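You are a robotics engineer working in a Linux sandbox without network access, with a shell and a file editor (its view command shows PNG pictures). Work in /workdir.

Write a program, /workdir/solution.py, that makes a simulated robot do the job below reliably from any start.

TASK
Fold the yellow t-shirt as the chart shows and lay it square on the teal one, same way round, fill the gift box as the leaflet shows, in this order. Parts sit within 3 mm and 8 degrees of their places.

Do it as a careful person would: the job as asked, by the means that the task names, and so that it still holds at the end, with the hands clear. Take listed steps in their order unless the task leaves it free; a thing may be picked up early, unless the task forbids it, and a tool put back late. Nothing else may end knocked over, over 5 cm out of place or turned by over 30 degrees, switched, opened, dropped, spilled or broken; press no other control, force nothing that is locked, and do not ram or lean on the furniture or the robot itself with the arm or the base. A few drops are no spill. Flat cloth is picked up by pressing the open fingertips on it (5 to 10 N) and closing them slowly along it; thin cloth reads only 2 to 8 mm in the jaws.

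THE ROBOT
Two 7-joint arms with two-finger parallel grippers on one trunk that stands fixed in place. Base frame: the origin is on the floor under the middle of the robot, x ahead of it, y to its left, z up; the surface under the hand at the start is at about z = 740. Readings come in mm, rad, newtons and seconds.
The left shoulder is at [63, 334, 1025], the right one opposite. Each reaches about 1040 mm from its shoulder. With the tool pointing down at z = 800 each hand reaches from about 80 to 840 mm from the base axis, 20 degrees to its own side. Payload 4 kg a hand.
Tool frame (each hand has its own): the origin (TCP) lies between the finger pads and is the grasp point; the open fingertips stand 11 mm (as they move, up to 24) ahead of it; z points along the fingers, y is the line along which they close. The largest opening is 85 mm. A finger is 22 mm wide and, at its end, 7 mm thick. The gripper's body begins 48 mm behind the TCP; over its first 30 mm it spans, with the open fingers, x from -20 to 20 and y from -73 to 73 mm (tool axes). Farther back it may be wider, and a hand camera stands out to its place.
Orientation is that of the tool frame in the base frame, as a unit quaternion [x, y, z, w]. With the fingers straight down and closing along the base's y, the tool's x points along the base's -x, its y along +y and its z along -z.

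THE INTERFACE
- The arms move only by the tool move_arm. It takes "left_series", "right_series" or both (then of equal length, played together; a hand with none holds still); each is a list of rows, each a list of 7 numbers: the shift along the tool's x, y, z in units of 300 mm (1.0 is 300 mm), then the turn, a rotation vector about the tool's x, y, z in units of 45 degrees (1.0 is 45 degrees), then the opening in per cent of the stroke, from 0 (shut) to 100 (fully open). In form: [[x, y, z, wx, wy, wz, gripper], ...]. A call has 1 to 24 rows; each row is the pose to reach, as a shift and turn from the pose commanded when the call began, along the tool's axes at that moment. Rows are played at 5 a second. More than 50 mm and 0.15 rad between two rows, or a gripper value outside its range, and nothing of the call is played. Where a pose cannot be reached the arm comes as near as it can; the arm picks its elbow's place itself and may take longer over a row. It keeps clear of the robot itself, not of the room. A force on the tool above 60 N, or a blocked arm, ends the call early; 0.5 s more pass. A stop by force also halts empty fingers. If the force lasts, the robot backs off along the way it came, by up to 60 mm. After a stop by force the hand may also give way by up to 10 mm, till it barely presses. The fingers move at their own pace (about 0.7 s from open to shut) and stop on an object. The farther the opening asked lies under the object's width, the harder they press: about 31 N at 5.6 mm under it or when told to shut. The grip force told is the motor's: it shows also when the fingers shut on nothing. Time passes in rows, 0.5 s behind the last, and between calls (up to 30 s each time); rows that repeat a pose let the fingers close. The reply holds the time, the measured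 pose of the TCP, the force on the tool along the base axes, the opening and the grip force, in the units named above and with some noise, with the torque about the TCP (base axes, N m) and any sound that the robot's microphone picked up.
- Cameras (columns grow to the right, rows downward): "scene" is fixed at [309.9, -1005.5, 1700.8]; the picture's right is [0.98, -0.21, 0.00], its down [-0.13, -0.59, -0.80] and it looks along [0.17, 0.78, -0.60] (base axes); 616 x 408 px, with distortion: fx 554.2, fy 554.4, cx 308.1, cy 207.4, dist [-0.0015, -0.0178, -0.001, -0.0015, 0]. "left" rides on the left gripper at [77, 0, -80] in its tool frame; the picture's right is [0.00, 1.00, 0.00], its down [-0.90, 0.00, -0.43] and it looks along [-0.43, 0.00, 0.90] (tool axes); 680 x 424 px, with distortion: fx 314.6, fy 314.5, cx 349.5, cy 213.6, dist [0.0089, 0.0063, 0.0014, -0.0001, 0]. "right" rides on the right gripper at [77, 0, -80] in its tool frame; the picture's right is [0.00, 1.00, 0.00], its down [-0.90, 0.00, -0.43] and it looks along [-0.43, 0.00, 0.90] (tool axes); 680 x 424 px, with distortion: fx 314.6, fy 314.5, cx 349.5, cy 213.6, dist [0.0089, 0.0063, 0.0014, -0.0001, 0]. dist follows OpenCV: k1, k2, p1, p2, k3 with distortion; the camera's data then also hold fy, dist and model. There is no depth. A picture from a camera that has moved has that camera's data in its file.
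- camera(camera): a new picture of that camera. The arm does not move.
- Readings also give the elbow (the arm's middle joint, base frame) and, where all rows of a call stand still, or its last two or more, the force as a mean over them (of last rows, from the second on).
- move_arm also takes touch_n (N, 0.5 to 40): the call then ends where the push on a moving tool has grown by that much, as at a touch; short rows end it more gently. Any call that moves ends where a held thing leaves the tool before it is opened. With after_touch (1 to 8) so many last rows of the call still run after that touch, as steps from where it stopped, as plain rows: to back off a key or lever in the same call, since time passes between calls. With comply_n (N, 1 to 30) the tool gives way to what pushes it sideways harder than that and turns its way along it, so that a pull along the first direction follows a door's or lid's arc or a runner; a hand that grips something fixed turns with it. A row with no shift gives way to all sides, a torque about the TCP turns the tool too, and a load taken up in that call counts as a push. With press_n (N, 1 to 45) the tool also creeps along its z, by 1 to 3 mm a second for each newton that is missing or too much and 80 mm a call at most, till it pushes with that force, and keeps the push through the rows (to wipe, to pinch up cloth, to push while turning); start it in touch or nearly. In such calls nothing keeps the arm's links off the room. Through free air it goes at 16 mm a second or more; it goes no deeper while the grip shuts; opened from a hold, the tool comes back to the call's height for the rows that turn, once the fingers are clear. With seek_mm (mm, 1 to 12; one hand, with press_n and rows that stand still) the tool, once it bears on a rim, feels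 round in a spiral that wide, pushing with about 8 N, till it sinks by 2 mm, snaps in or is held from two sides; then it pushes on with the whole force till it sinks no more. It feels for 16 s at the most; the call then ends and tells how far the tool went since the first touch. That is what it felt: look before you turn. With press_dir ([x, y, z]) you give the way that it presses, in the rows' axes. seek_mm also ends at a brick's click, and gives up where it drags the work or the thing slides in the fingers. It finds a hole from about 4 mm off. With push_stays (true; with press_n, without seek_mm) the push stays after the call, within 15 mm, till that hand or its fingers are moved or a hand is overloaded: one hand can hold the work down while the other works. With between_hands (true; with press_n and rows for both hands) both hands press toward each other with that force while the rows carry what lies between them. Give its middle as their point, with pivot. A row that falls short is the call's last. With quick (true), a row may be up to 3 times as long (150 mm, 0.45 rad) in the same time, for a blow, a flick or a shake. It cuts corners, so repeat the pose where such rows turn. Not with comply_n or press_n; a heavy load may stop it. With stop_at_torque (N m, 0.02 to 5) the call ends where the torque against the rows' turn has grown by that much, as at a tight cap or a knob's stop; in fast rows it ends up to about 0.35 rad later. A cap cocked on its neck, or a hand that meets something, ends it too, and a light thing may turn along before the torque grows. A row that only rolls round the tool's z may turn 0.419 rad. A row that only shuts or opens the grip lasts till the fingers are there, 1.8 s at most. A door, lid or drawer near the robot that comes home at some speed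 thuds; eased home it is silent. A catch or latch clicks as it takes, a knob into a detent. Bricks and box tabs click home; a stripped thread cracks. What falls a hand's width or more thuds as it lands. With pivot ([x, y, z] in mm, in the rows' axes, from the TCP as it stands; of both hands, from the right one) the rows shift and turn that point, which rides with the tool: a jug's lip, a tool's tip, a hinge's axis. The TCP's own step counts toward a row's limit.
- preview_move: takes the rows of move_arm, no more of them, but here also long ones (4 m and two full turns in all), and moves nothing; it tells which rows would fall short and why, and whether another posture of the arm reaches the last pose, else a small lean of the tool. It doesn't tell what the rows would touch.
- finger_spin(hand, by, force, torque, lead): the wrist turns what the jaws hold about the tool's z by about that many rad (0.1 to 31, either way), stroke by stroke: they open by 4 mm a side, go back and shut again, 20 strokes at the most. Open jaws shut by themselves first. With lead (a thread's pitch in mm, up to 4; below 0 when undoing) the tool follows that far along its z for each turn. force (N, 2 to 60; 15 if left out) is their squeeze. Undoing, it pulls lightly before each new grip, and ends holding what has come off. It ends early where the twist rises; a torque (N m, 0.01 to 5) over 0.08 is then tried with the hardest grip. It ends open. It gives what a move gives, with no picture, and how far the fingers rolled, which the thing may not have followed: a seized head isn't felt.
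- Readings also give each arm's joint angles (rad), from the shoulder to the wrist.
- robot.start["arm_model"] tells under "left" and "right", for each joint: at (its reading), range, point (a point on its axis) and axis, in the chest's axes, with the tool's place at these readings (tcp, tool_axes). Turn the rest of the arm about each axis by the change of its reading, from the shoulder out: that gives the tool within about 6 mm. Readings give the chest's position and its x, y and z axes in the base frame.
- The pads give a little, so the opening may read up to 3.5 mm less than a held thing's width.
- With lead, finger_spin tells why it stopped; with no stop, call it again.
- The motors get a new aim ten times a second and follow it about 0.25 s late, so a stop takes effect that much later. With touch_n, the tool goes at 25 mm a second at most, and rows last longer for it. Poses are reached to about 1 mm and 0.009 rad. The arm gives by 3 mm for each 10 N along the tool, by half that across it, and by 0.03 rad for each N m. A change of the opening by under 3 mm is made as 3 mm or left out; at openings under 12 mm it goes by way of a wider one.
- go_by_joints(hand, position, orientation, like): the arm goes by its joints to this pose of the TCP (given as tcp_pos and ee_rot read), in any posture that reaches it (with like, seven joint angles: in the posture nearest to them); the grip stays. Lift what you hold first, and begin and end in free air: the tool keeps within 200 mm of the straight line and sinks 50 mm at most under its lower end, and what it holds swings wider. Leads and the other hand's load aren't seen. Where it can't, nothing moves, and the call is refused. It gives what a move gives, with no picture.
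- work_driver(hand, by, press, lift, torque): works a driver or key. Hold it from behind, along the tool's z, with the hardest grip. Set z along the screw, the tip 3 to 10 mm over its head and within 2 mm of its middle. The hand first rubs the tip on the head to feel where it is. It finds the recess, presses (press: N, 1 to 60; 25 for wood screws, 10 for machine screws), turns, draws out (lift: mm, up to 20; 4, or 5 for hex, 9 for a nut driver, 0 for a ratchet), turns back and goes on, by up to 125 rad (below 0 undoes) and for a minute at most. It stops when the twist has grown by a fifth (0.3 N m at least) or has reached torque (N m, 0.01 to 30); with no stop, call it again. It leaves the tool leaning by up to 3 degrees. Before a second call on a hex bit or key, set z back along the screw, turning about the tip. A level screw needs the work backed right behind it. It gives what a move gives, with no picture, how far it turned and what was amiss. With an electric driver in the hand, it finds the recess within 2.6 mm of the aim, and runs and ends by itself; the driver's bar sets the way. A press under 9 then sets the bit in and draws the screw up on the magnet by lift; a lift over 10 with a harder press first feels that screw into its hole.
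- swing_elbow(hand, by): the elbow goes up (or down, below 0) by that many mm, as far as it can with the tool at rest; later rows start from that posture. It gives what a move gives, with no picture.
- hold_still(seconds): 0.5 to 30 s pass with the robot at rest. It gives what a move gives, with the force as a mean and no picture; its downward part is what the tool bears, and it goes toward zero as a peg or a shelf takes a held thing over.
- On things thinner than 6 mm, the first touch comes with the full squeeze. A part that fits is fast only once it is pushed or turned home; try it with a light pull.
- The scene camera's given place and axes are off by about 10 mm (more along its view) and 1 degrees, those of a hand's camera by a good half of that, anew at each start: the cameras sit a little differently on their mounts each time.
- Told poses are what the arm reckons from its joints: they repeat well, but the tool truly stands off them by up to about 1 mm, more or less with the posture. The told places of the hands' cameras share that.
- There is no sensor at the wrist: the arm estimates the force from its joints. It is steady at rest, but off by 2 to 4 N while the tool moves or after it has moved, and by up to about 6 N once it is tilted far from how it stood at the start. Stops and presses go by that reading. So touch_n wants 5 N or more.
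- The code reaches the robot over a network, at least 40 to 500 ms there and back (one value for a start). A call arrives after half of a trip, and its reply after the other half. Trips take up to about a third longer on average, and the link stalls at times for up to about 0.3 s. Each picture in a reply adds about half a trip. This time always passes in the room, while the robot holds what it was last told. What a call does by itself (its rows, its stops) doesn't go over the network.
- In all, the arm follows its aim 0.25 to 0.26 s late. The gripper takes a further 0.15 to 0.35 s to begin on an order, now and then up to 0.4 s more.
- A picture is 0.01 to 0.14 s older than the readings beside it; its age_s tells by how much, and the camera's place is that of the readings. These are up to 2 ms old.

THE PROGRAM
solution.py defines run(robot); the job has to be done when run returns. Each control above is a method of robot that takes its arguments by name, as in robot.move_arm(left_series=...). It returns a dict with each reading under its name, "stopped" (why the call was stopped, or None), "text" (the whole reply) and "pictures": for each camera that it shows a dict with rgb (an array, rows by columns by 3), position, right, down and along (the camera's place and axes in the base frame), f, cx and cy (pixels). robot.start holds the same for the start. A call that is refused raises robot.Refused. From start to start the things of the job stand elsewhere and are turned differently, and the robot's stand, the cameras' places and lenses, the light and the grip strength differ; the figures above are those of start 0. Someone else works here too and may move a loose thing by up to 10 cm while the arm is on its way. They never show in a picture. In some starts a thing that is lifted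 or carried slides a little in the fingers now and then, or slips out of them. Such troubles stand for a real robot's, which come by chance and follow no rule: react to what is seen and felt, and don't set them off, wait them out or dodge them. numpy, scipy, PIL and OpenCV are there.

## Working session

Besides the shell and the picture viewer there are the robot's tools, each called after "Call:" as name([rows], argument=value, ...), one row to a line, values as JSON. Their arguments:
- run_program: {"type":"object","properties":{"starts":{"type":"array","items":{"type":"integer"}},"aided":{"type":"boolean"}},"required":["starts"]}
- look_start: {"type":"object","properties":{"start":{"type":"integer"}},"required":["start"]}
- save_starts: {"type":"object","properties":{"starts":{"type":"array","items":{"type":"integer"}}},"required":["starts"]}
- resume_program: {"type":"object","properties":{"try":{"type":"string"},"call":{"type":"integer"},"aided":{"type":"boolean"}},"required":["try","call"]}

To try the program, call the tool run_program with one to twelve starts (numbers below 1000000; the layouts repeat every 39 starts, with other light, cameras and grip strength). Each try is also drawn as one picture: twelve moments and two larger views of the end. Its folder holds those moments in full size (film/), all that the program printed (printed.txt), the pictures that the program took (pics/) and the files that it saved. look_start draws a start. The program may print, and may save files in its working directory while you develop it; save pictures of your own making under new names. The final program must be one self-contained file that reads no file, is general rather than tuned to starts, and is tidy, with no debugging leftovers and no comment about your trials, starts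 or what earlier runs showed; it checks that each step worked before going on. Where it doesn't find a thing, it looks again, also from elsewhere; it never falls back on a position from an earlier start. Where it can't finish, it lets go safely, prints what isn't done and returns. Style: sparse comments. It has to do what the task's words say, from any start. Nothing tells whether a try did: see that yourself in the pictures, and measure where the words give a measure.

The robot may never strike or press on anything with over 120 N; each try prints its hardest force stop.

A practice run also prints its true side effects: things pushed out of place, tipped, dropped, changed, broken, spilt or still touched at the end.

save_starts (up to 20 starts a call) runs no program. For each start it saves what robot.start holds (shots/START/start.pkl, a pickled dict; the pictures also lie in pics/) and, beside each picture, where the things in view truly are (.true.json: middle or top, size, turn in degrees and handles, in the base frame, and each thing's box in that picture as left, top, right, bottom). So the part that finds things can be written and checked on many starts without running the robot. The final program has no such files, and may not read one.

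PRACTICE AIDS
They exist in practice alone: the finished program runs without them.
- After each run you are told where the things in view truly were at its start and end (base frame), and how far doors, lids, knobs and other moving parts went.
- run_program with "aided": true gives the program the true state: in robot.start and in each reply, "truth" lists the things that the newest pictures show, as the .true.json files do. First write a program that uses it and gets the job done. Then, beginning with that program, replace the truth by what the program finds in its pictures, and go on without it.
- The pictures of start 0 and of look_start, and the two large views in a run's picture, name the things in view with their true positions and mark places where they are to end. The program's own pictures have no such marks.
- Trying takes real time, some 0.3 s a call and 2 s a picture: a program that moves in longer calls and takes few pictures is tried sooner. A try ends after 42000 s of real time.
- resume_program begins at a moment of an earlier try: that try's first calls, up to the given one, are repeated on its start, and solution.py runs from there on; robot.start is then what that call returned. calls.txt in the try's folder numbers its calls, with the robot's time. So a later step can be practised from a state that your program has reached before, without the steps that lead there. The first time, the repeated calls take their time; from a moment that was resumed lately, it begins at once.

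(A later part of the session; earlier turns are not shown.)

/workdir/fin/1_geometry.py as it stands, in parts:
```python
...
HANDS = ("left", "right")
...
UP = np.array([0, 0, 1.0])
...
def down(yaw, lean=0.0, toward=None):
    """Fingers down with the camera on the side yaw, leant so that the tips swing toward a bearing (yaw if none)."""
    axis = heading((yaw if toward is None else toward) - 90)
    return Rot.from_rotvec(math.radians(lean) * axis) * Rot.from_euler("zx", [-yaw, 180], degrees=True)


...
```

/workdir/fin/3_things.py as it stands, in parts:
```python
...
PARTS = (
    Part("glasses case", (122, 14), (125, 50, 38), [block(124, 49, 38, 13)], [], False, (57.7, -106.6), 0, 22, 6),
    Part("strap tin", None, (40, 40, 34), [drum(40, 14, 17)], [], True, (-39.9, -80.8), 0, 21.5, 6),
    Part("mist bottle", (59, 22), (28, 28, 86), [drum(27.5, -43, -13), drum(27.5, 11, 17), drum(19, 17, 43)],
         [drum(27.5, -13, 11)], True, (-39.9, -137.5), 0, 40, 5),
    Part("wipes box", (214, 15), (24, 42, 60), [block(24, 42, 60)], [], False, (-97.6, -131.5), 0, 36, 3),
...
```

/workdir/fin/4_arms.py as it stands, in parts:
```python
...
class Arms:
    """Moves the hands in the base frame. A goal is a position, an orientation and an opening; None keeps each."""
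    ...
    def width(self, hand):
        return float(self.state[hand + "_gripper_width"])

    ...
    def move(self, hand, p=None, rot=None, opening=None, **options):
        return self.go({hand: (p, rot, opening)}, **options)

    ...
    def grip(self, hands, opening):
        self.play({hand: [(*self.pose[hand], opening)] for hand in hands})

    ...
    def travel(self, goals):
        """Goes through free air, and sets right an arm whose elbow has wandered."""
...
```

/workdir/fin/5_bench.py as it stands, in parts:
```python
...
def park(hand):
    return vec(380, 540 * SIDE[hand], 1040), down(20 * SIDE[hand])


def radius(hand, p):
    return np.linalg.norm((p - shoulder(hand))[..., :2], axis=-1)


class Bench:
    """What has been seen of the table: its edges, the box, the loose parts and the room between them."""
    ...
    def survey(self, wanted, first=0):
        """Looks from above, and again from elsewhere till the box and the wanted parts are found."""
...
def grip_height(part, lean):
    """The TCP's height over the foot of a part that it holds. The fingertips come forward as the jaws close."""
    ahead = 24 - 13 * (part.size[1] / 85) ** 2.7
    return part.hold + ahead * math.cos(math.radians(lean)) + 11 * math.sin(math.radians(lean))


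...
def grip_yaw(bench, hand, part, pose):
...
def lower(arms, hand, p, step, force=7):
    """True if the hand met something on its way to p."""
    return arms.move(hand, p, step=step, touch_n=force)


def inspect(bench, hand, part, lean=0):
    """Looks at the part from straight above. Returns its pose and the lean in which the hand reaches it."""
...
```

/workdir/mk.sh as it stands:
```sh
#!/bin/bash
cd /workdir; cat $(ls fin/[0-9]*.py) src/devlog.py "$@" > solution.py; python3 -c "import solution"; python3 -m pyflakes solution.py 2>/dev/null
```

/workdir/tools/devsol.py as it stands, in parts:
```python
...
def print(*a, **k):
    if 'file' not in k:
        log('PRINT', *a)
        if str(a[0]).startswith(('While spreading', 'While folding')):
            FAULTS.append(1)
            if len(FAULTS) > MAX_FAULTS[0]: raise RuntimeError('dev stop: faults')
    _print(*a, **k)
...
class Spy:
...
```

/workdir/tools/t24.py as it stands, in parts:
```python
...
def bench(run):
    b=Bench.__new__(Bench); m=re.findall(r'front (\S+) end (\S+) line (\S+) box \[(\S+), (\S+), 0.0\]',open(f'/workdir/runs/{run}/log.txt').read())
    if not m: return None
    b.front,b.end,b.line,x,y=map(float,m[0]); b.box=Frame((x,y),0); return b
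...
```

Call:
run_program(starts=[4043,46,15,9,5008,4046,5010,5011,5012,5013,5014,5015], aided=true)

```text
start 4043: the program crashed; ended at 108 s after 54 calls; force stops 0; side effects: none; picture: runs/076_start4043/film.png
truly, at the start (base frame, mm): yellow t-shirt middle [593.0, 250.0, 761.0], its own corners (two of the hem, then the upper outer ends) [[558.0, 247.0, 750.0], [584.0, 253.0, 741.0], [615.0, 198.0, 741.0], [518.0, 312.0, 741.0]], the middle of its top edge [631.0, 297.0, 743.0], 23% lying open; small glasses case middle [474.0, 4.0, 759.0], turned 9.0 degrees; strap tin middle [441.0, -217.0, 757.0], turned 93.0 degrees; lens mist bottle middle [359.0, -90.0, 783.0], turned 38.0 degrees; sun stick middle [458.0, -292.0, 771.0], turned -107.0 degrees; wipes box middle [365.0, 37.0, 770.0], turned 138.0 degrees; gift box middle [670.0, -180.0, 754.0], turned -90.0 degrees; folded teal t-shirt middle [667.0, -125.0, 754.0], turned -90.0 degrees; blue cloth middle [616.0, -442.0, 762.0], its own corners [[629.0, -495.0, 740.0], [728.0, -447.0, 740.0], [671.0, -496.0, 771.0], [580.0, -375.0, 740.0]], 20% lying open; gift box leaflet middle [901.0, -170.0, 873.0], turned -90.0 degrees
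truly, at the end (base frame, mm): yellow t-shirt middle [593.0, 250.0, 761.0], its own corners (two of the hem, then the upper outer ends) [[558.0, 247.0, 750.0], [584.0, 253.0, 741.0], [615.0, 198.0, 741.0], [518.0, 312.0, 741.0]], the middle of its top edge [631.0, 297.0, 743.0], 23% lying open; small glasses case middle [474.0, 4.0, 759.0], turned 9.0 degrees; strap tin middle [441.0, -217.0, 757.0], turned 93.0 degrees; lens mist bottle middle [359.0, -90.0, 783.0], turned 38.0 degrees; sun stick middle [458.0, -292.0, 771.0], turned -107.0 degrees; wipes box middle [572.0, -312.0, 776.0], turned 90.0 degrees; blue cloth middle [616.0, -442.0, 762.0], its own corners [[629.0, -495.0, 740.0], [728.0, -447.0, 740.0], [671.0, -496.0, 771.0], [580.0, -375.0, 740.0]], 20% lying open; gift box middle [670.0, -180.0, 754.0], turned -90.0 degrees; folded teal t-shirt middle [667.0, -125.0, 754.0], turned -90.0 degrees; gift box leaflet middle [901.0, -170.0, 873.0], turned -90.0 degrees
left 0 ['w41.2 g12', 'w41.2 g10']
RuntimeError: dev stop

start 46: the program crashed; ended at 100 s after 54 calls; force stops 0; side effects: none; picture: runs/076_start46/film.png
truly, at the start (base frame, mm): yellow t-shirt middle [612.0, 252.0, 761.0], its own corners (two of the hem, then the upper outer ends) [[576.0, 258.0, 751.0], [604.0, 258.0, 741.0], [621.0, 197.0, 741.0], [552.0, 330.0, 741.0]], the middle of its top edge [659.0, 290.0, 743.0], 23% lying open; small glasses case middle [425.0, -112.0, 759.0], turned -15.0 degrees; strap tin middle [613.0, 133.0, 757.0], turned -111.0 degrees; lens mist bottle middle [364.0, -246.0, 783.0], turned -5.0 degrees; sun stick middle [289.0, -299.0, 771.0], turned 6.0 degrees; wipes box middle [425.0, 60.0, 770.0], turned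 -47.0 degrees; folded teal t-shirt middle [667.0, -125.0, 754.0], turned -90.0 degrees; gift box middle [670.0, -180.0, 754.0], turned -90.0 degrees
truly, at the end (base frame, mm): yellow t-shirt middle [612.0, 252.0, 761.0], its own corners (two of the hem, then the upper outer ends) [[576.0, 258.0, 751.0], [604.0, 258.0, 741.0], [621.0, 197.0, 741.0], [552.0, 330.0, 741.0]], the middle of its top edge [659.0, 290.0, 743.0], 23% lying open; small glasses case middle [425.0, -112.0, 759.0], turned -15.0 degrees; strap tin middle [613.0, 133.0, 757.0], turned -111.0 degrees; lens mist bottle middle [364.0, -246.0, 783.0], turned -5.0 degrees; sun stick middle [289.0, -299.0, 771.0], turned 6.0 degrees; wipes box middle [572.0, -312.0, 776.0], turned -90.0 degrees; blue cloth middle [616.0, -442.0, 762.0], its own corners [[629.0, -495.0, 740.0], [728.0, -447.0, 740.0], [671.0, -496.0, 771.0], [580.0, -375.0, 740.0]], 20% lying open; gift box middle [670.0, -180.0, 754.0], turned -90.0 degrees; folded teal t-shirt middle [667.0, -125.0, 754.0], turned -90.0 degrees; gift box leaflet middle [901.0, -170.0, 873.0], turned -90.0 degrees
left 0 ['w41.6 g10', 'w41.6 g10']
RuntimeError: dev stop

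start 15: the program crashed; ended at 87 s after 57 calls; force stops 0; side effects: none; picture: runs/076_start15/film.png
truly, at the start (base frame, mm): yellow t-shirt middle [596.0, 487.0, 761.0], its own corners (two of the hem, then the upper outer ends) [[562.0, 500.0, 750.0], [589.0, 494.0, 741.0], [592.0, 431.0, 741.0], [556.0, 576.0, 741.0]], the middle of its top edge [650.0, 511.0, 743.0], 23% lying open; small glasses case middle [424.0, 112.0, 759.0], turned 122.0 degrees; strap tin middle [324.0, -43.0, 757.0], turned 92.0 degrees; lens mist bottle middle [471.0, -180.0, 783.0], turned -168.0 degrees; sun stick middle [480.0, -92.0, 771.0], turned -97.0 degrees; wipes box middle [490.0, 307.0, 770.0], turned 41.0 degrees; gift box middle [670.0, -30.0, 754.0], turned -90.0 degrees; folded teal t-shirt middle [667.0, 25.0, 754.0], turned -90.0 degrees; blue cloth middle [616.0, -292.0, 762.0], its own corners [[629.0, -345.0, 740.0], [728.0, -297.0, 740.0], [671.0, -346.0, 771.0], [580.0, -225.0, 740.0]], 20% lying open
truly, at the end (base frame, mm): yellow t-shirt middle [596.0, 487.0, 761.0], its own corners (two of the hem, then the upper outer ends) [[562.0, 500.0, 750.0], [589.0, 494.0, 741.0], [592.0, 431.0, 741.0], [556.0, 576.0, 741.0]], the middle of its top edge [650.0, 511.0, 743.0], 23% lying open; small glasses case middle [424.0, 112.0, 759.0], turned 122.0 degrees; strap tin middle [324.0, -43.0, 757.0], turned 92.0 degrees; lens mist bottle middle [471.0, -180.0, 783.0], turned -168.0 degrees; sun stick middle [480.0, -92.0, 771.0], turned -97.0 degrees; wipes box middle [572.0, -162.0, 776.0], turned 90.0 degrees; blue cloth middle [616.0, -292.0, 762.0], its own corners [[629.0, -345.0, 740.0], [728.0, -297.0, 740.0], [671.0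, -346.0, 771.0], [580.0, -225.0, 740.0]], 20% lying open; gift box middle [670.0, -30.0, 754.0], turned -90.0 degrees; folded teal t-shirt middle [667.0, 25.0, 754.0], turned -90.0 degrees; gift box leaflet middle [901.0, -20.0, 873.0], turned -90.0 degrees
left 0 ['w41.6 g7', 'w41.6 g8']
RuntimeError: dev stop

start 9: the program crashed; ended at 90 s after 54 calls; force stops 0; side effects: none; picture: runs/076_start9/film.png
truly, at the start (base frame, mm): yellow t-shirt middle [613.0, 354.0, 761.0], its own corners (two of the hem, then the upper outer ends) [[578.0, 365.0, 750.0], [606.0, 361.0, 741.0], [613.0, 298.0, 741.0], [566.0, 440.0, 741.0]], the middle of its top edge [665.0, 383.0, 743.0], 23% lying open; small glasses case middle [530.0, -59.0, 759.0], turned 7.0 degrees; strap tin middle [443.0, -146.0, 757.0], turned 14.0 degrees; lens mist bottle middle [339.0, -89.0, 783.0], turned -43.0 degrees; sun stick middle [676.0, 151.0, 771.0], turned -54.0 degrees; wipes box middle [500.0, 85.0, 770.0], turned 8.0 degrees; blue cloth middle [666.0, -342.0, 762.0], its own corners [[679.0, -395.0, 740.0], [778.0, -347.0, 740.0], [721.0, -396.0, 771.0], [630.0, -275.0, 740.0]], 20% lying open; gift box middle [720.0, -80.0, 754.0], turned -90.0 degrees; folded teal t-shirt middle [717.0, -25.0, 754.0], turned -90.0 degrees
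truly, at the end (base frame, mm): yellow t-shirt middle [613.0, 354.0, 761.0], its own corners (two of the hem, then the upper outer ends) [[578.0, 365.0, 750.0], [606.0, 361.0, 741.0], [613.0, 298.0, 741.0], [566.0, 440.0, 741.0]], the middle of its top edge [665.0, 383.0, 743.0], 23% lying open; small glasses case middle [530.0, -59.0, 759.0], turned 7.0 degrees; strap tin middle [443.0, -146.0, 757.0], turned 14.0 degrees; lens mist bottle middle [339.0, -89.0, 783.0], turned -43.0 degrees; sun stick middle [676.0, 151.0, 771.0], turned -54.0 degrees; wipes box middle [622.0, -213.0, 776.0], turned -89.0 degrees; blue cloth middle [666.0, -342.0, 762.0], its own corners [[679.0, -395.0, 740.0], [778.0, -347.0, 740.0], [721.0, -396.0, 771.0], [630.0, -275.0, 740.0]], 20% lying open; gift box middle [720.0, -80.0, 754.0], turned -90.0 degrees; folded teal t-shirt middle [717.0, -25.0, 754.0], turned -90.0 degrees; gift box leaflet middle [951.0, -70.0, 873.0], turned -90.0 degrees
left 0 ['w41.6 g7', 'w42.0 g7']
RuntimeError: dev stop

start 5008: the program crashed; ended at 92 s after 55 calls; force stops 0; side effects: none; picture: runs/076_start5008/film.png
truly, at the start (base frame, mm): yellow t-shirt middle [570.0, 333.0, 761.0], its own corners (two of the hem, then the upper outer ends) [[534.0, 329.0, 751.0], [561.0, 336.0, 741.0], [593.0, 282.0, 741.0], [492.0, 393.0, 741.0]], the middle of its top edge [606.0, 381.0, 743.0], 22% lying open; small glasses case middle [481.0, 63.0, 759.0], turned -2.0 degrees; strap tin middle [380.0, -28.0, 757.0], turned -139.0 degrees; lens mist bottle middle [497.0, -281.0, 783.0], turned 100.0 degrees; sun stick middle [430.0, -297.0, 771.0], turned -106.0 degrees; wipes box middle [439.0, -121.0, 770.0], turned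 -151.0 degrees; folded teal t-shirt middle [667.0, -25.0, 754.0], turned -90.0 degrees; blue cloth middle [616.0, -342.0, 762.0], its own corners [[629.0, -395.0, 740.0], [728.0, -347.0, 740.0], [671.0, -396.0, 771.0], [580.0, -275.0, 740.0]], 20% lying open; gift box middle [670.0, -80.0, 754.0], turned -90.0 degrees
truly, at the end (base frame, mm): yellow t-shirt middle [570.0, 333.0, 761.0], its own corners (two of the hem, then the upper outer ends) [[534.0, 329.0, 751.0], [561.0, 336.0, 741.0], [593.0, 282.0, 741.0], [492.0, 393.0, 741.0]], the middle of its top edge [606.0, 381.0, 743.0], 22% lying open; small glasses case middle [481.0, 63.0, 759.0], turned -2.0 degrees; strap tin middle [380.0, -28.0, 757.0], turned -139.0 degrees; lens mist bottle middle [497.0, -281.0, 783.0], turned 100.0 degrees; sun stick middle [430.0, -297.0, 771.0], turned -106.0 degrees; wipes box middle [572.0, -212.0, 776.0], turned -90.0 degrees; blue cloth middle [616.0, -342.0, 762.0], its own corners [[629.0, -395.0, 740.0], [728.0, -347.0, 740.0], [671.0, -396.0, 771.0], [580.0, -275.0, 740.0]], 20% lying open; gift box middle [670.0, -80.0, 754.0], turned -90.0 degrees; folded teal t-shirt middle [667.0, -25.0, 754.0], turned -90.0 degrees; gift box leaflet middle [901.0, -70.0, 873.0], turned -90.0 degrees
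left 0 ['w41.5 g8', 'w41.5 g6']
RuntimeError: dev stop

start 4046: the program crashed; ended at 102 s after 55 calls; force stops 0; side effects: none; picture: runs/076_start4046/film.png
truly, at the start (base frame, mm): yellow t-shirt middle [695.0, 474.0, 761.0], its own corners (two of the hem, then the upper outer ends) [[660.0, 463.0, 751.0], [685.0, 475.0, 741.0], [727.0, 428.0, 741.0], [608.0, 519.0, 741.0]], the middle of its top edge [722.0, 527.0, 743.0], 22% lying open; small glasses case middle [542.0, 70.0, 759.0], turned 2.0 degrees; strap tin middle [495.0, -226.0, 757.0], turned 71.0 degrees; lens mist bottle middle [533.0, -100.0, 783.0], turned 115.0 degrees; sun stick middle [453.0, 13.0, 771.0], turned -19.0 degrees; wipes box middle [535.0, 233.0, 770.0], turned 14.0 degrees; blue cloth middle [666.0, -292.0, 762.0], its own corners [[679.0, -345.0, 740.0], [778.0, -297.0, 740.0], [721.0, -346.0, 771.0], [630.0, -225.0, 740.0]], 20% lying open; gift box middle [720.0, -30.0, 754.0], turned -90.0 degrees; folded teal t-shirt middle [717.0, 25.0, 754.0], turned -90.0 degrees
truly, at the end (base frame, mm): yellow t-shirt middle [695.0, 474.0, 761.0], its own corners (two of the hem, then the upper outer ends) [[660.0, 463.0, 751.0], [685.0, 475.0, 741.0], [727.0, 428.0, 741.0], [608.0, 519.0, 741.0]], the middle of its top edge [722.0, 527.0, 743.0], 22% lying open; small glasses case middle [542.0, 70.0, 759.0], turned 2.0 degrees; strap tin middle [495.0, -226.0, 757.0], turned 71.0 degrees; lens mist bottle middle [533.0, -100.0, 783.0], turned 115.0 degrees; sun stick middle [453.0, 13.0, 771.0], turned -19.0 degrees; wipes box middle [622.0, -163.0, 776.0], turned 90.0 degrees; blue cloth middle [666.0, -292.0, 762.0], its own corners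 [[679.0, -345.0, 740.0], [778.0, -297.0, 740.0], [721.0, -346.0, 771.0], [630.0, -225.0, 740.0]], 20% lying open; gift box middle [720.0, -30.0, 754.0], turned -90.0 degrees; folded teal t-shirt middle [717.0, 25.0, 754.0], turned -90.0 degrees; gift box leaflet middle [951.0, -20.0, 873.0], turned -90.0 degrees
left 0 ['w41.7 g6', 'w41.7 g6']
RuntimeError: dev stop

start 5010: the program crashed; ended at 97 s after 54 calls; force stops 0; side effects: none; picture: runs/076_start5010/film.png
truly, at the start (base frame, mm): yellow t-shirt middle [620.0, 340.0, 761.0], its own corners (two of the hem, then the upper outer ends) [[585.0, 347.0, 751.0], [612.0, 346.0, 741.0], [628.0, 285.0, 741.0], [563.0, 420.0, 741.0]], the middle of its top edge [669.0, 376.0, 743.0], 23% lying open; small glasses case middle [438.0, -64.0, 759.0], turned -129.0 degrees; strap tin middle [480.0, -278.0, 757.0], turned -38.0 degrees; lens mist bottle middle [509.0, -350.0, 783.0], turned -159.0 degrees; sun stick middle [419.0, -164.0, 771.0], turned -171.0 degrees; wipes box middle [584.0, 159.0, 770.0], turned -92.0 degrees; blue cloth middle [666.0, -392.0, 762.0], its own corners [[679.0, -445.0, 740.0], [778.0, -397.0, 740.0], [721.0, -446.0, 771.0], [630.0, -325.0, 740.0]], 20% lying open; gift box middle [720.0, -130.0, 754.0], turned -90.0 degrees; folded teal t-shirt middle [717.0, -75.0, 754.0], turned -90.0 degrees
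truly, at the end (base frame, mm): yellow t-shirt middle [620.0, 340.0, 761.0], its own corners (two of the hem, then the upper outer ends) [[585.0, 347.0, 751.0], [612.0, 346.0, 741.0], [628.0, 285.0, 741.0], [563.0, 420.0, 741.0]], the middle of its top edge [669.0, 376.0, 743.0], 23% lying open; small glasses case middle [438.0, -64.0, 759.0], turned -129.0 degrees; strap tin middle [480.0, -278.0, 757.0], turned -38.0 degrees; lens mist bottle middle [509.0, -350.0, 783.0], turned -159.0 degrees; sun stick middle [419.0, -164.0, 771.0], turned -171.0 degrees; wipes box middle [622.0, -263.0, 776.0], turned -90.0 degrees; blue cloth middle [666.0, -392.0, 762.0], its own corners [[679.0, -445.0, 740.0], [778.0, -397.0, 740.0], [721.0, -446.0, 771.0], [630.0, -325.0, 740.0]], 20% lying open; gift box middle [720.0, -130.0, 754.0], turned -90.0 degrees; folded teal t-shirt middle [717.0, -75.0, 754.0], turned -90.0 degrees; gift box leaflet middle [951.0, -120.0, 873.0], turned -90.0 degrees
left 0 ['w41.6 g8', 'w41.6 g8']
RuntimeError: dev stop

start 5011: the program crashed; ended at 89 s after 54 calls; force stops 0; side effects: none; picture: runs/076_start5011/film.png
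truly, at the start (base frame, mm): yellow t-shirt middle [595.0, 312.0, 761.0], its own corners (two of the hem, then the upper outer ends) [[560.0, 320.0, 750.0], [587.0, 318.0, 741.0], [601.0, 257.0, 741.0], [540.0, 393.0, 741.0]], the middle of its top edge [644.0, 347.0, 743.0], 23% lying open; small glasses case middle [408.0, -113.0, 759.0], turned -2.0 degrees; strap tin middle [334.0, -164.0, 757.0], turned -147.0 degrees; lens mist bottle middle [479.0, -352.0, 783.0], turned -122.0 degrees; sun stick middle [369.0, -301.0, 771.0], turned -170.0 degrees; wipes box middle [477.0, 102.0, 770.0], turned 132.0 degrees; gift box middle [670.0, -180.0, 754.0], turned -90.0 degrees; blue cloth middle [616.0, -442.0, 762.0], its own corners [[629.0, -495.0, 740.0], [728.0, -447.0, 740.0], [671.0, -496.0, 771.0], [580.0, -375.0, 740.0]], 20% lying open; folded teal t-shirt middle [667.0, -125.0, 754.0], turned -90.0 degrees; gift box leaflet middle [901.0, -170.0, 873.0], turned -90.0 degrees
truly, at the end (base frame, mm): yellow t-shirt middle [595.0, 312.0, 761.0], its own corners (two of the hem, then the upper outer ends) [[560.0, 320.0, 750.0], [587.0, 318.0, 741.0], [601.0, 257.0, 741.0], [540.0, 393.0, 741.0]], the middle of its top edge [644.0, 347.0, 743.0], 23% lying open; small glasses case middle [408.0, -113.0, 759.0], turned -2.0 degrees; strap tin middle [334.0, -164.0, 757.0], turned -147.0 degrees; lens mist bottle middle [479.0, -352.0, 783.0], turned -122.0 degrees; sun stick middle [369.0, -301.0, 771.0], turned -170.0 degrees; wipes box middle [573.0, -312.0, 776.0], turned 90.0 degrees; blue cloth middle [616.0, -442.0, 762.0], its own corners [[629.0, -495.0, 740.0], [728.0, -447.0, 740.0], [671.0, -496.0, 771.0], [580.0, -375.0, 740.0]], 20%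 lying open; gift box middle [670.0, -180.0, 754.0], turned -90.0 degrees; folded teal t-shirt middle [667.0, -125.0, 754.0], turned -90.0 degrees; gift box leaflet middle [901.0, -170.0, 873.0], turned -90.0 degrees
left 0 ['w41.4 g6', 'w41.4 g7']
RuntimeError: dev stop

start 5012: the program crashed; ended at 90 s after 58 calls; force stops 0; side effects: none; picture: runs/076_start5012/film.png
truly, at the start (base frame, mm): yellow t-shirt middle [736.0, 308.0, 761.0], its own corners (two of the hem, then the upper outer ends) [[703.0, 295.0, 750.0], [726.0, 309.0, 741.0], [772.0, 265.0, 741.0], [646.0, 346.0, 741.0]], the middle of its top edge [759.0, 364.0, 743.0], 22% lying open; small glasses case middle [449.0, 86.0, 759.0], turned 48.0 degrees; strap tin middle [531.0, -96.0, 757.0], turned 176.0 degrees; lens mist bottle middle [395.0, -192.0, 783.0], turned -172.0 degrees; sun stick middle [423.0, -260.0, 771.0], turned 139.0 degrees; wipes box middle [679.0, 139.0, 770.0], turned -66.0 degrees; gift box middle [720.0, -180.0, 754.0], turned -90.0 degrees; blue cloth middle [666.0, -442.0, 762.0], its own corners [[679.0, -495.0, 740.0], [778.0, -447.0, 740.0], [721.0, -496.0, 771.0], [630.0, -375.0, 740.0]], 20% lying open; folded teal t-shirt middle [717.0, -125.0, 754.0], turned -90.0 degrees
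truly, at the end (base frame, mm): yellow t-shirt middle [736.0, 308.0, 761.0], its own corners (two of the hem, then the upper outer ends) [[703.0, 295.0, 750.0], [726.0, 309.0, 741.0], [772.0, 265.0, 741.0], [646.0, 346.0, 741.0]], the middle of its top edge [759.0, 364.0, 743.0], 22% lying open; small glasses case middle [449.0, 86.0, 759.0], turned 48.0 degrees; strap tin middle [531.0, -96.0, 757.0], turned 176.0 degrees; lens mist bottle middle [395.0, -192.0, 783.0], turned -172.0 degrees; sun stick middle [423.0, -260.0, 771.0], turned 139.0 degrees; wipes box middle [623.0, -313.0, 776.0], turned -90.0 degrees; blue cloth middle [666.0, -442.0, 762.0], its own corners [[679.0, -495.0, 740.0], [778.0, -447.0, 740.0], [721.0, -496.0, 771.0], [630.0, -375.0, 740.0]], 20% lying open; gift box middle [720.0, -180.0, 754.0], turned -90.0 degrees; folded teal t-shirt middle [717.0, -125.0, 754.0], turned -90.0 degrees; gift box leaflet middle [951.0, -170.0, 873.0], turned -90.0 degrees
left 0 ['w41.6 g5', 'w46.4 g0', 'w41.6 g8', 'w41.6 g4', 'w46.4 g0', 'w41.6 g8']
RuntimeError: dev stop

start 5013: the program crashed; ended at 102 s after 57 calls; force stops 0; side effects: none; picture: runs/076_start5013/film.png
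truly, at the start (base frame, mm): yellow t-shirt middle [587.0, 306.0, 761.0], its own corners (two of the hem, then the upper outer ends) [[554.0, 293.0, 750.0], [577.0, 307.0, 741.0], [623.0, 263.0, 741.0], [497.0, 344.0, 741.0]], the middle of its top edge [610.0, 362.0, 743.0], 22% lying open; small glasses case middle [356.0, -42.0, 759.0], turned 140.0 degrees; strap tin middle [431.0, -241.0, 757.0], turned 163.0 degrees; lens mist bottle middle [364.0, -307.0, 783.0], turned 71.0 degrees; sun stick middle [476.0, -313.0, 771.0], turned -82.0 degrees; wipes box middle [510.0, 90.0, 770.0], turned 83.0 degrees; blue cloth middle [616.0, -392.0, 762.0], its own corners [[629.0, -445.0, 740.0], [728.0, -397.0, 740.0], [671.0, -446.0, 771.0], [580.0, -325.0, 740.0]], 20% lying open; gift box middle [670.0, -130.0, 754.0], turned -90.0 degrees; folded teal t-shirt middle [667.0, -75.0, 754.0], turned -90.0 degrees
truly, at the end (base frame, mm): yellow t-shirt middle [587.0, 306.0, 761.0], its own corners (two of the hem, then the upper outer ends) [[554.0, 293.0, 750.0], [577.0, 307.0, 741.0], [623.0, 263.0, 741.0], [497.0, 344.0, 741.0]], the middle of its top edge [610.0, 362.0, 743.0], 22% lying open; small glasses case middle [356.0, -42.0, 759.0], turned 140.0 degrees; strap tin middle [431.0, -241.0, 757.0], turned 163.0 degrees; lens mist bottle middle [364.0, -307.0, 783.0], turned 71.0 degrees; sun stick middle [476.0, -313.0, 771.0], turned -82.0 degrees; wipes box middle [572.0, -262.0, 776.0], turned 90.0 degrees; blue cloth middle [616.0, -392.0, 762.0], its own corners [[629.0, -445.0, 740.0], [728.0, -397.0, 740.0], [671.0, -446.0, 771.0], [580.0, -325.0, 740.0]], 20% lying open; gift box middle [670.0, -130.0, 754.0], turned -90.0 degrees; folded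 teal t-shirt middle [667.0, -75.0, 754.0], turned -90.0 degrees; gift box leaflet middle [901.0, -120.0, 873.0], turned -90.0 degrees
left 0 ['w41.7 g8', 'w41.7 g9']
RuntimeError: dev stop

start 5014: the program crashed; ended at 203 s after 108 calls; force stops 0; side effects: none; picture: runs/076_start5014/film.png
truly, at the start (base frame, mm): yellow t-shirt middle [707.0, 315.0, 761.0], its own corners (two of the hem, then the upper outer ends) [[672.0, 309.0, 751.0], [698.0, 317.0, 741.0], [733.0, 265.0, 741.0], [627.0, 370.0, 741.0]], the middle of its top edge [741.0, 364.0, 743.0], 23% lying open; small glasses case middle [448.0, 25.0, 759.0], turned 70.0 degrees; strap tin middle [426.0, -122.0, 757.0], turned -6.0 degrees; lens mist bottle middle [525.0, -220.0, 783.0], turned 161.0 degrees; sun stick middle [372.0, -343.0, 771.0], turned 103.0 degrees; wipes box middle [592.0, 113.0, 770.0], turned -37.0 degrees; gift box middle [720.0, -130.0, 754.0], turned -90.0 degrees; blue cloth middle [666.0, -392.0, 762.0], its own corners [[679.0, -445.0, 740.0], [778.0, -397.0, 740.0], [721.0, -446.0, 771.0], [630.0, -325.0, 740.0]], 20% lying open; folded teal t-shirt middle [717.0, -75.0, 754.0], turned -90.0 degrees
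truly, at the end (base frame, mm): yellow t-shirt middle [707.0, 315.0, 761.0], its own corners (two of the hem, then the upper outer ends) [[672.0, 309.0, 751.0], [698.0, 317.0, 741.0], [733.0, 265.0, 741.0], [627.0, 370.0, 741.0]], the middle of its top edge [741.0, 364.0, 743.0], 23% lying open; small glasses case middle [448.0, 25.0, 759.0], turned 70.0 degrees; strap tin middle [426.0, -122.0, 757.0], turned -6.0 degrees; lens mist bottle middle [525.0, -220.0, 783.0], turned 161.0 degrees; sun stick middle [372.0, -343.0, 771.0], turned 103.0 degrees; wipes box middle [622.0, -263.0, 776.0], turned 90.0 degrees; blue cloth middle [666.0, -392.0, 762.0], its own corners [[679.0, -445.0, 740.0], [778.0, -397.0, 740.0], [721.0, -446.0, 771.0], [630.0, -325.0, 740.0]], 20% lying open; gift box middle [720.0, -130.0, 754.0], turned -90.0 degrees; folded teal t-shirt middle [717.0, -75.0, 754.0], turned -90.0 degrees; gift box leaflet middle [951.0, -120.0, 873.0], turned -90.0 degrees
clearing stopped in row 10 (left hand): the held thing left the tool; the commanded pose is now the measured one
While filling the box: stopped in row 5 (right hand): the held thing left the tool; the commanded pose is now the measured one
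left 0 ['w41.2 g12', 'w23.7 g13', 'w23.7 g13', 'w23.7 g13', 'w23.7 g10', 'w41.2 g10']
RuntimeError: dev stop

start 5015: the program crashed; ended at 96 s after 55 calls; force stops 0; side effects: none; picture: runs/076_start5015/film.png
truly, at the start (base frame, mm): yellow t-shirt middle [669.0, 393.0, 761.0], its own corners (two of the hem, then the upper outer ends) [[633.0, 396.0, 750.0], [660.0, 398.0, 741.0], [682.0, 339.0, 741.0], [604.0, 466.0, 741.0]], the middle of its top edge [713.0, 433.0, 743.0], 23% lying open; small glasses case middle [502.0, -89.0, 759.0], turned 27.0 degrees; strap tin middle [489.0, 77.0, 757.0], turned 13.0 degrees; lens mist bottle middle [564.0, -292.0, 783.0], turned -86.0 degrees; sun stick middle [480.0, -221.0, 771.0], turned 31.0 degrees; wipes box middle [758.0, 152.0, 770.0], turned -126.0 degrees; gift box middle [770.0, -80.0, 754.0], turned -90.0 degrees; folded teal t-shirt middle [767.0, -25.0, 754.0], turned -90.0 degrees; blue cloth middle [716.0, -342.0, 762.0], its own corners [[729.0, -395.0, 740.0], [828.0, -347.0, 740.0], [771.0, -396.0, 771.0], [680.0, -275.0, 740.0]], 20% lying open
truly, at the end (base frame, mm): yellow t-shirt middle [669.0, 393.0, 761.0], its own corners (two of the hem, then the upper outer ends) [[633.0, 396.0, 750.0], [660.0, 398.0, 741.0], [682.0, 339.0, 741.0], [604.0, 466.0, 741.0]], the middle of its top edge [713.0, 433.0, 743.0], 23% lying open; small glasses case middle [502.0, -89.0, 759.0], turned 27.0 degrees; strap tin middle [489.0, 77.0, 757.0], turned 13.0 degrees; lens mist bottle middle [564.0, -292.0, 783.0], turned -86.0 degrees; sun stick middle [480.0, -221.0, 771.0], turned 31.0 degrees; wipes box middle [672.0, -212.0, 776.0], turned -90.0 degrees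; blue cloth middle [716.0, -342.0, 762.0], its own corners [[729.0, -395.0, 740.0], [828.0, -347.0, 740.0], [771.0, -396.0, 771.0], [680.0, -275.0, 740.0]], 20% lying open; gift box middle [770.0, -80.0, 754.0], turned -90.0 degrees; folded teal t-shirt middle [767.0, -25.0, 754.0], turned -90.0 degrees; gift box leaflet middle [1001.0, -70.0, 873.0], turned -90.0 degrees
left 0 ['w41.6 g11', 'w41.6 g9']
RuntimeError: dev stop
```

```bash
cd /workdir; cat > src/d71.py <<'E'


def run(robot):
    arms = Arms(Spy(robot)); bench = Bench(arms); part = PARTS[3]
    bench.survey([part])
    hand = "right" if radius("right", bench.parts[part.name].p) < 680 else "left"
    arms.travel({other: park(other) for other in HANDS if other != hand})
    def st(): return '%.1f/%.0f%s' % (arms.width(hand), arms.state[hand + '_grasp_force'], ' CRACK' * ('crack' in arms.state['text']))
    pose, lean = inspect(bench, hand, part)
    p = pose.p + UP * (grip_height(part, lean) - 30)
    arms.move(hand, p + UP * 46, down(grip_yaw(bench, hand, part, pose), lean), 66 / 0.85); lower(arms, hand, p, 5)
    out = []
    for s in (3, 3, 3, 3, 4):
        arms.grip([hand], (42 - s) / 0.85); crack = 'crack' in arms.state['text']
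        arms.state = arms.robot.hold_still(seconds=0.5); out.append(st() + ' CRACK' * crack)
        arms.grip([hand], 66 / 0.85)
    print(*out)
    import sys; sys.tracebacklimit = 0
    raise RuntimeError('dev stop')
E
./mk.sh src/d71.py
```

```text
(no output)
```

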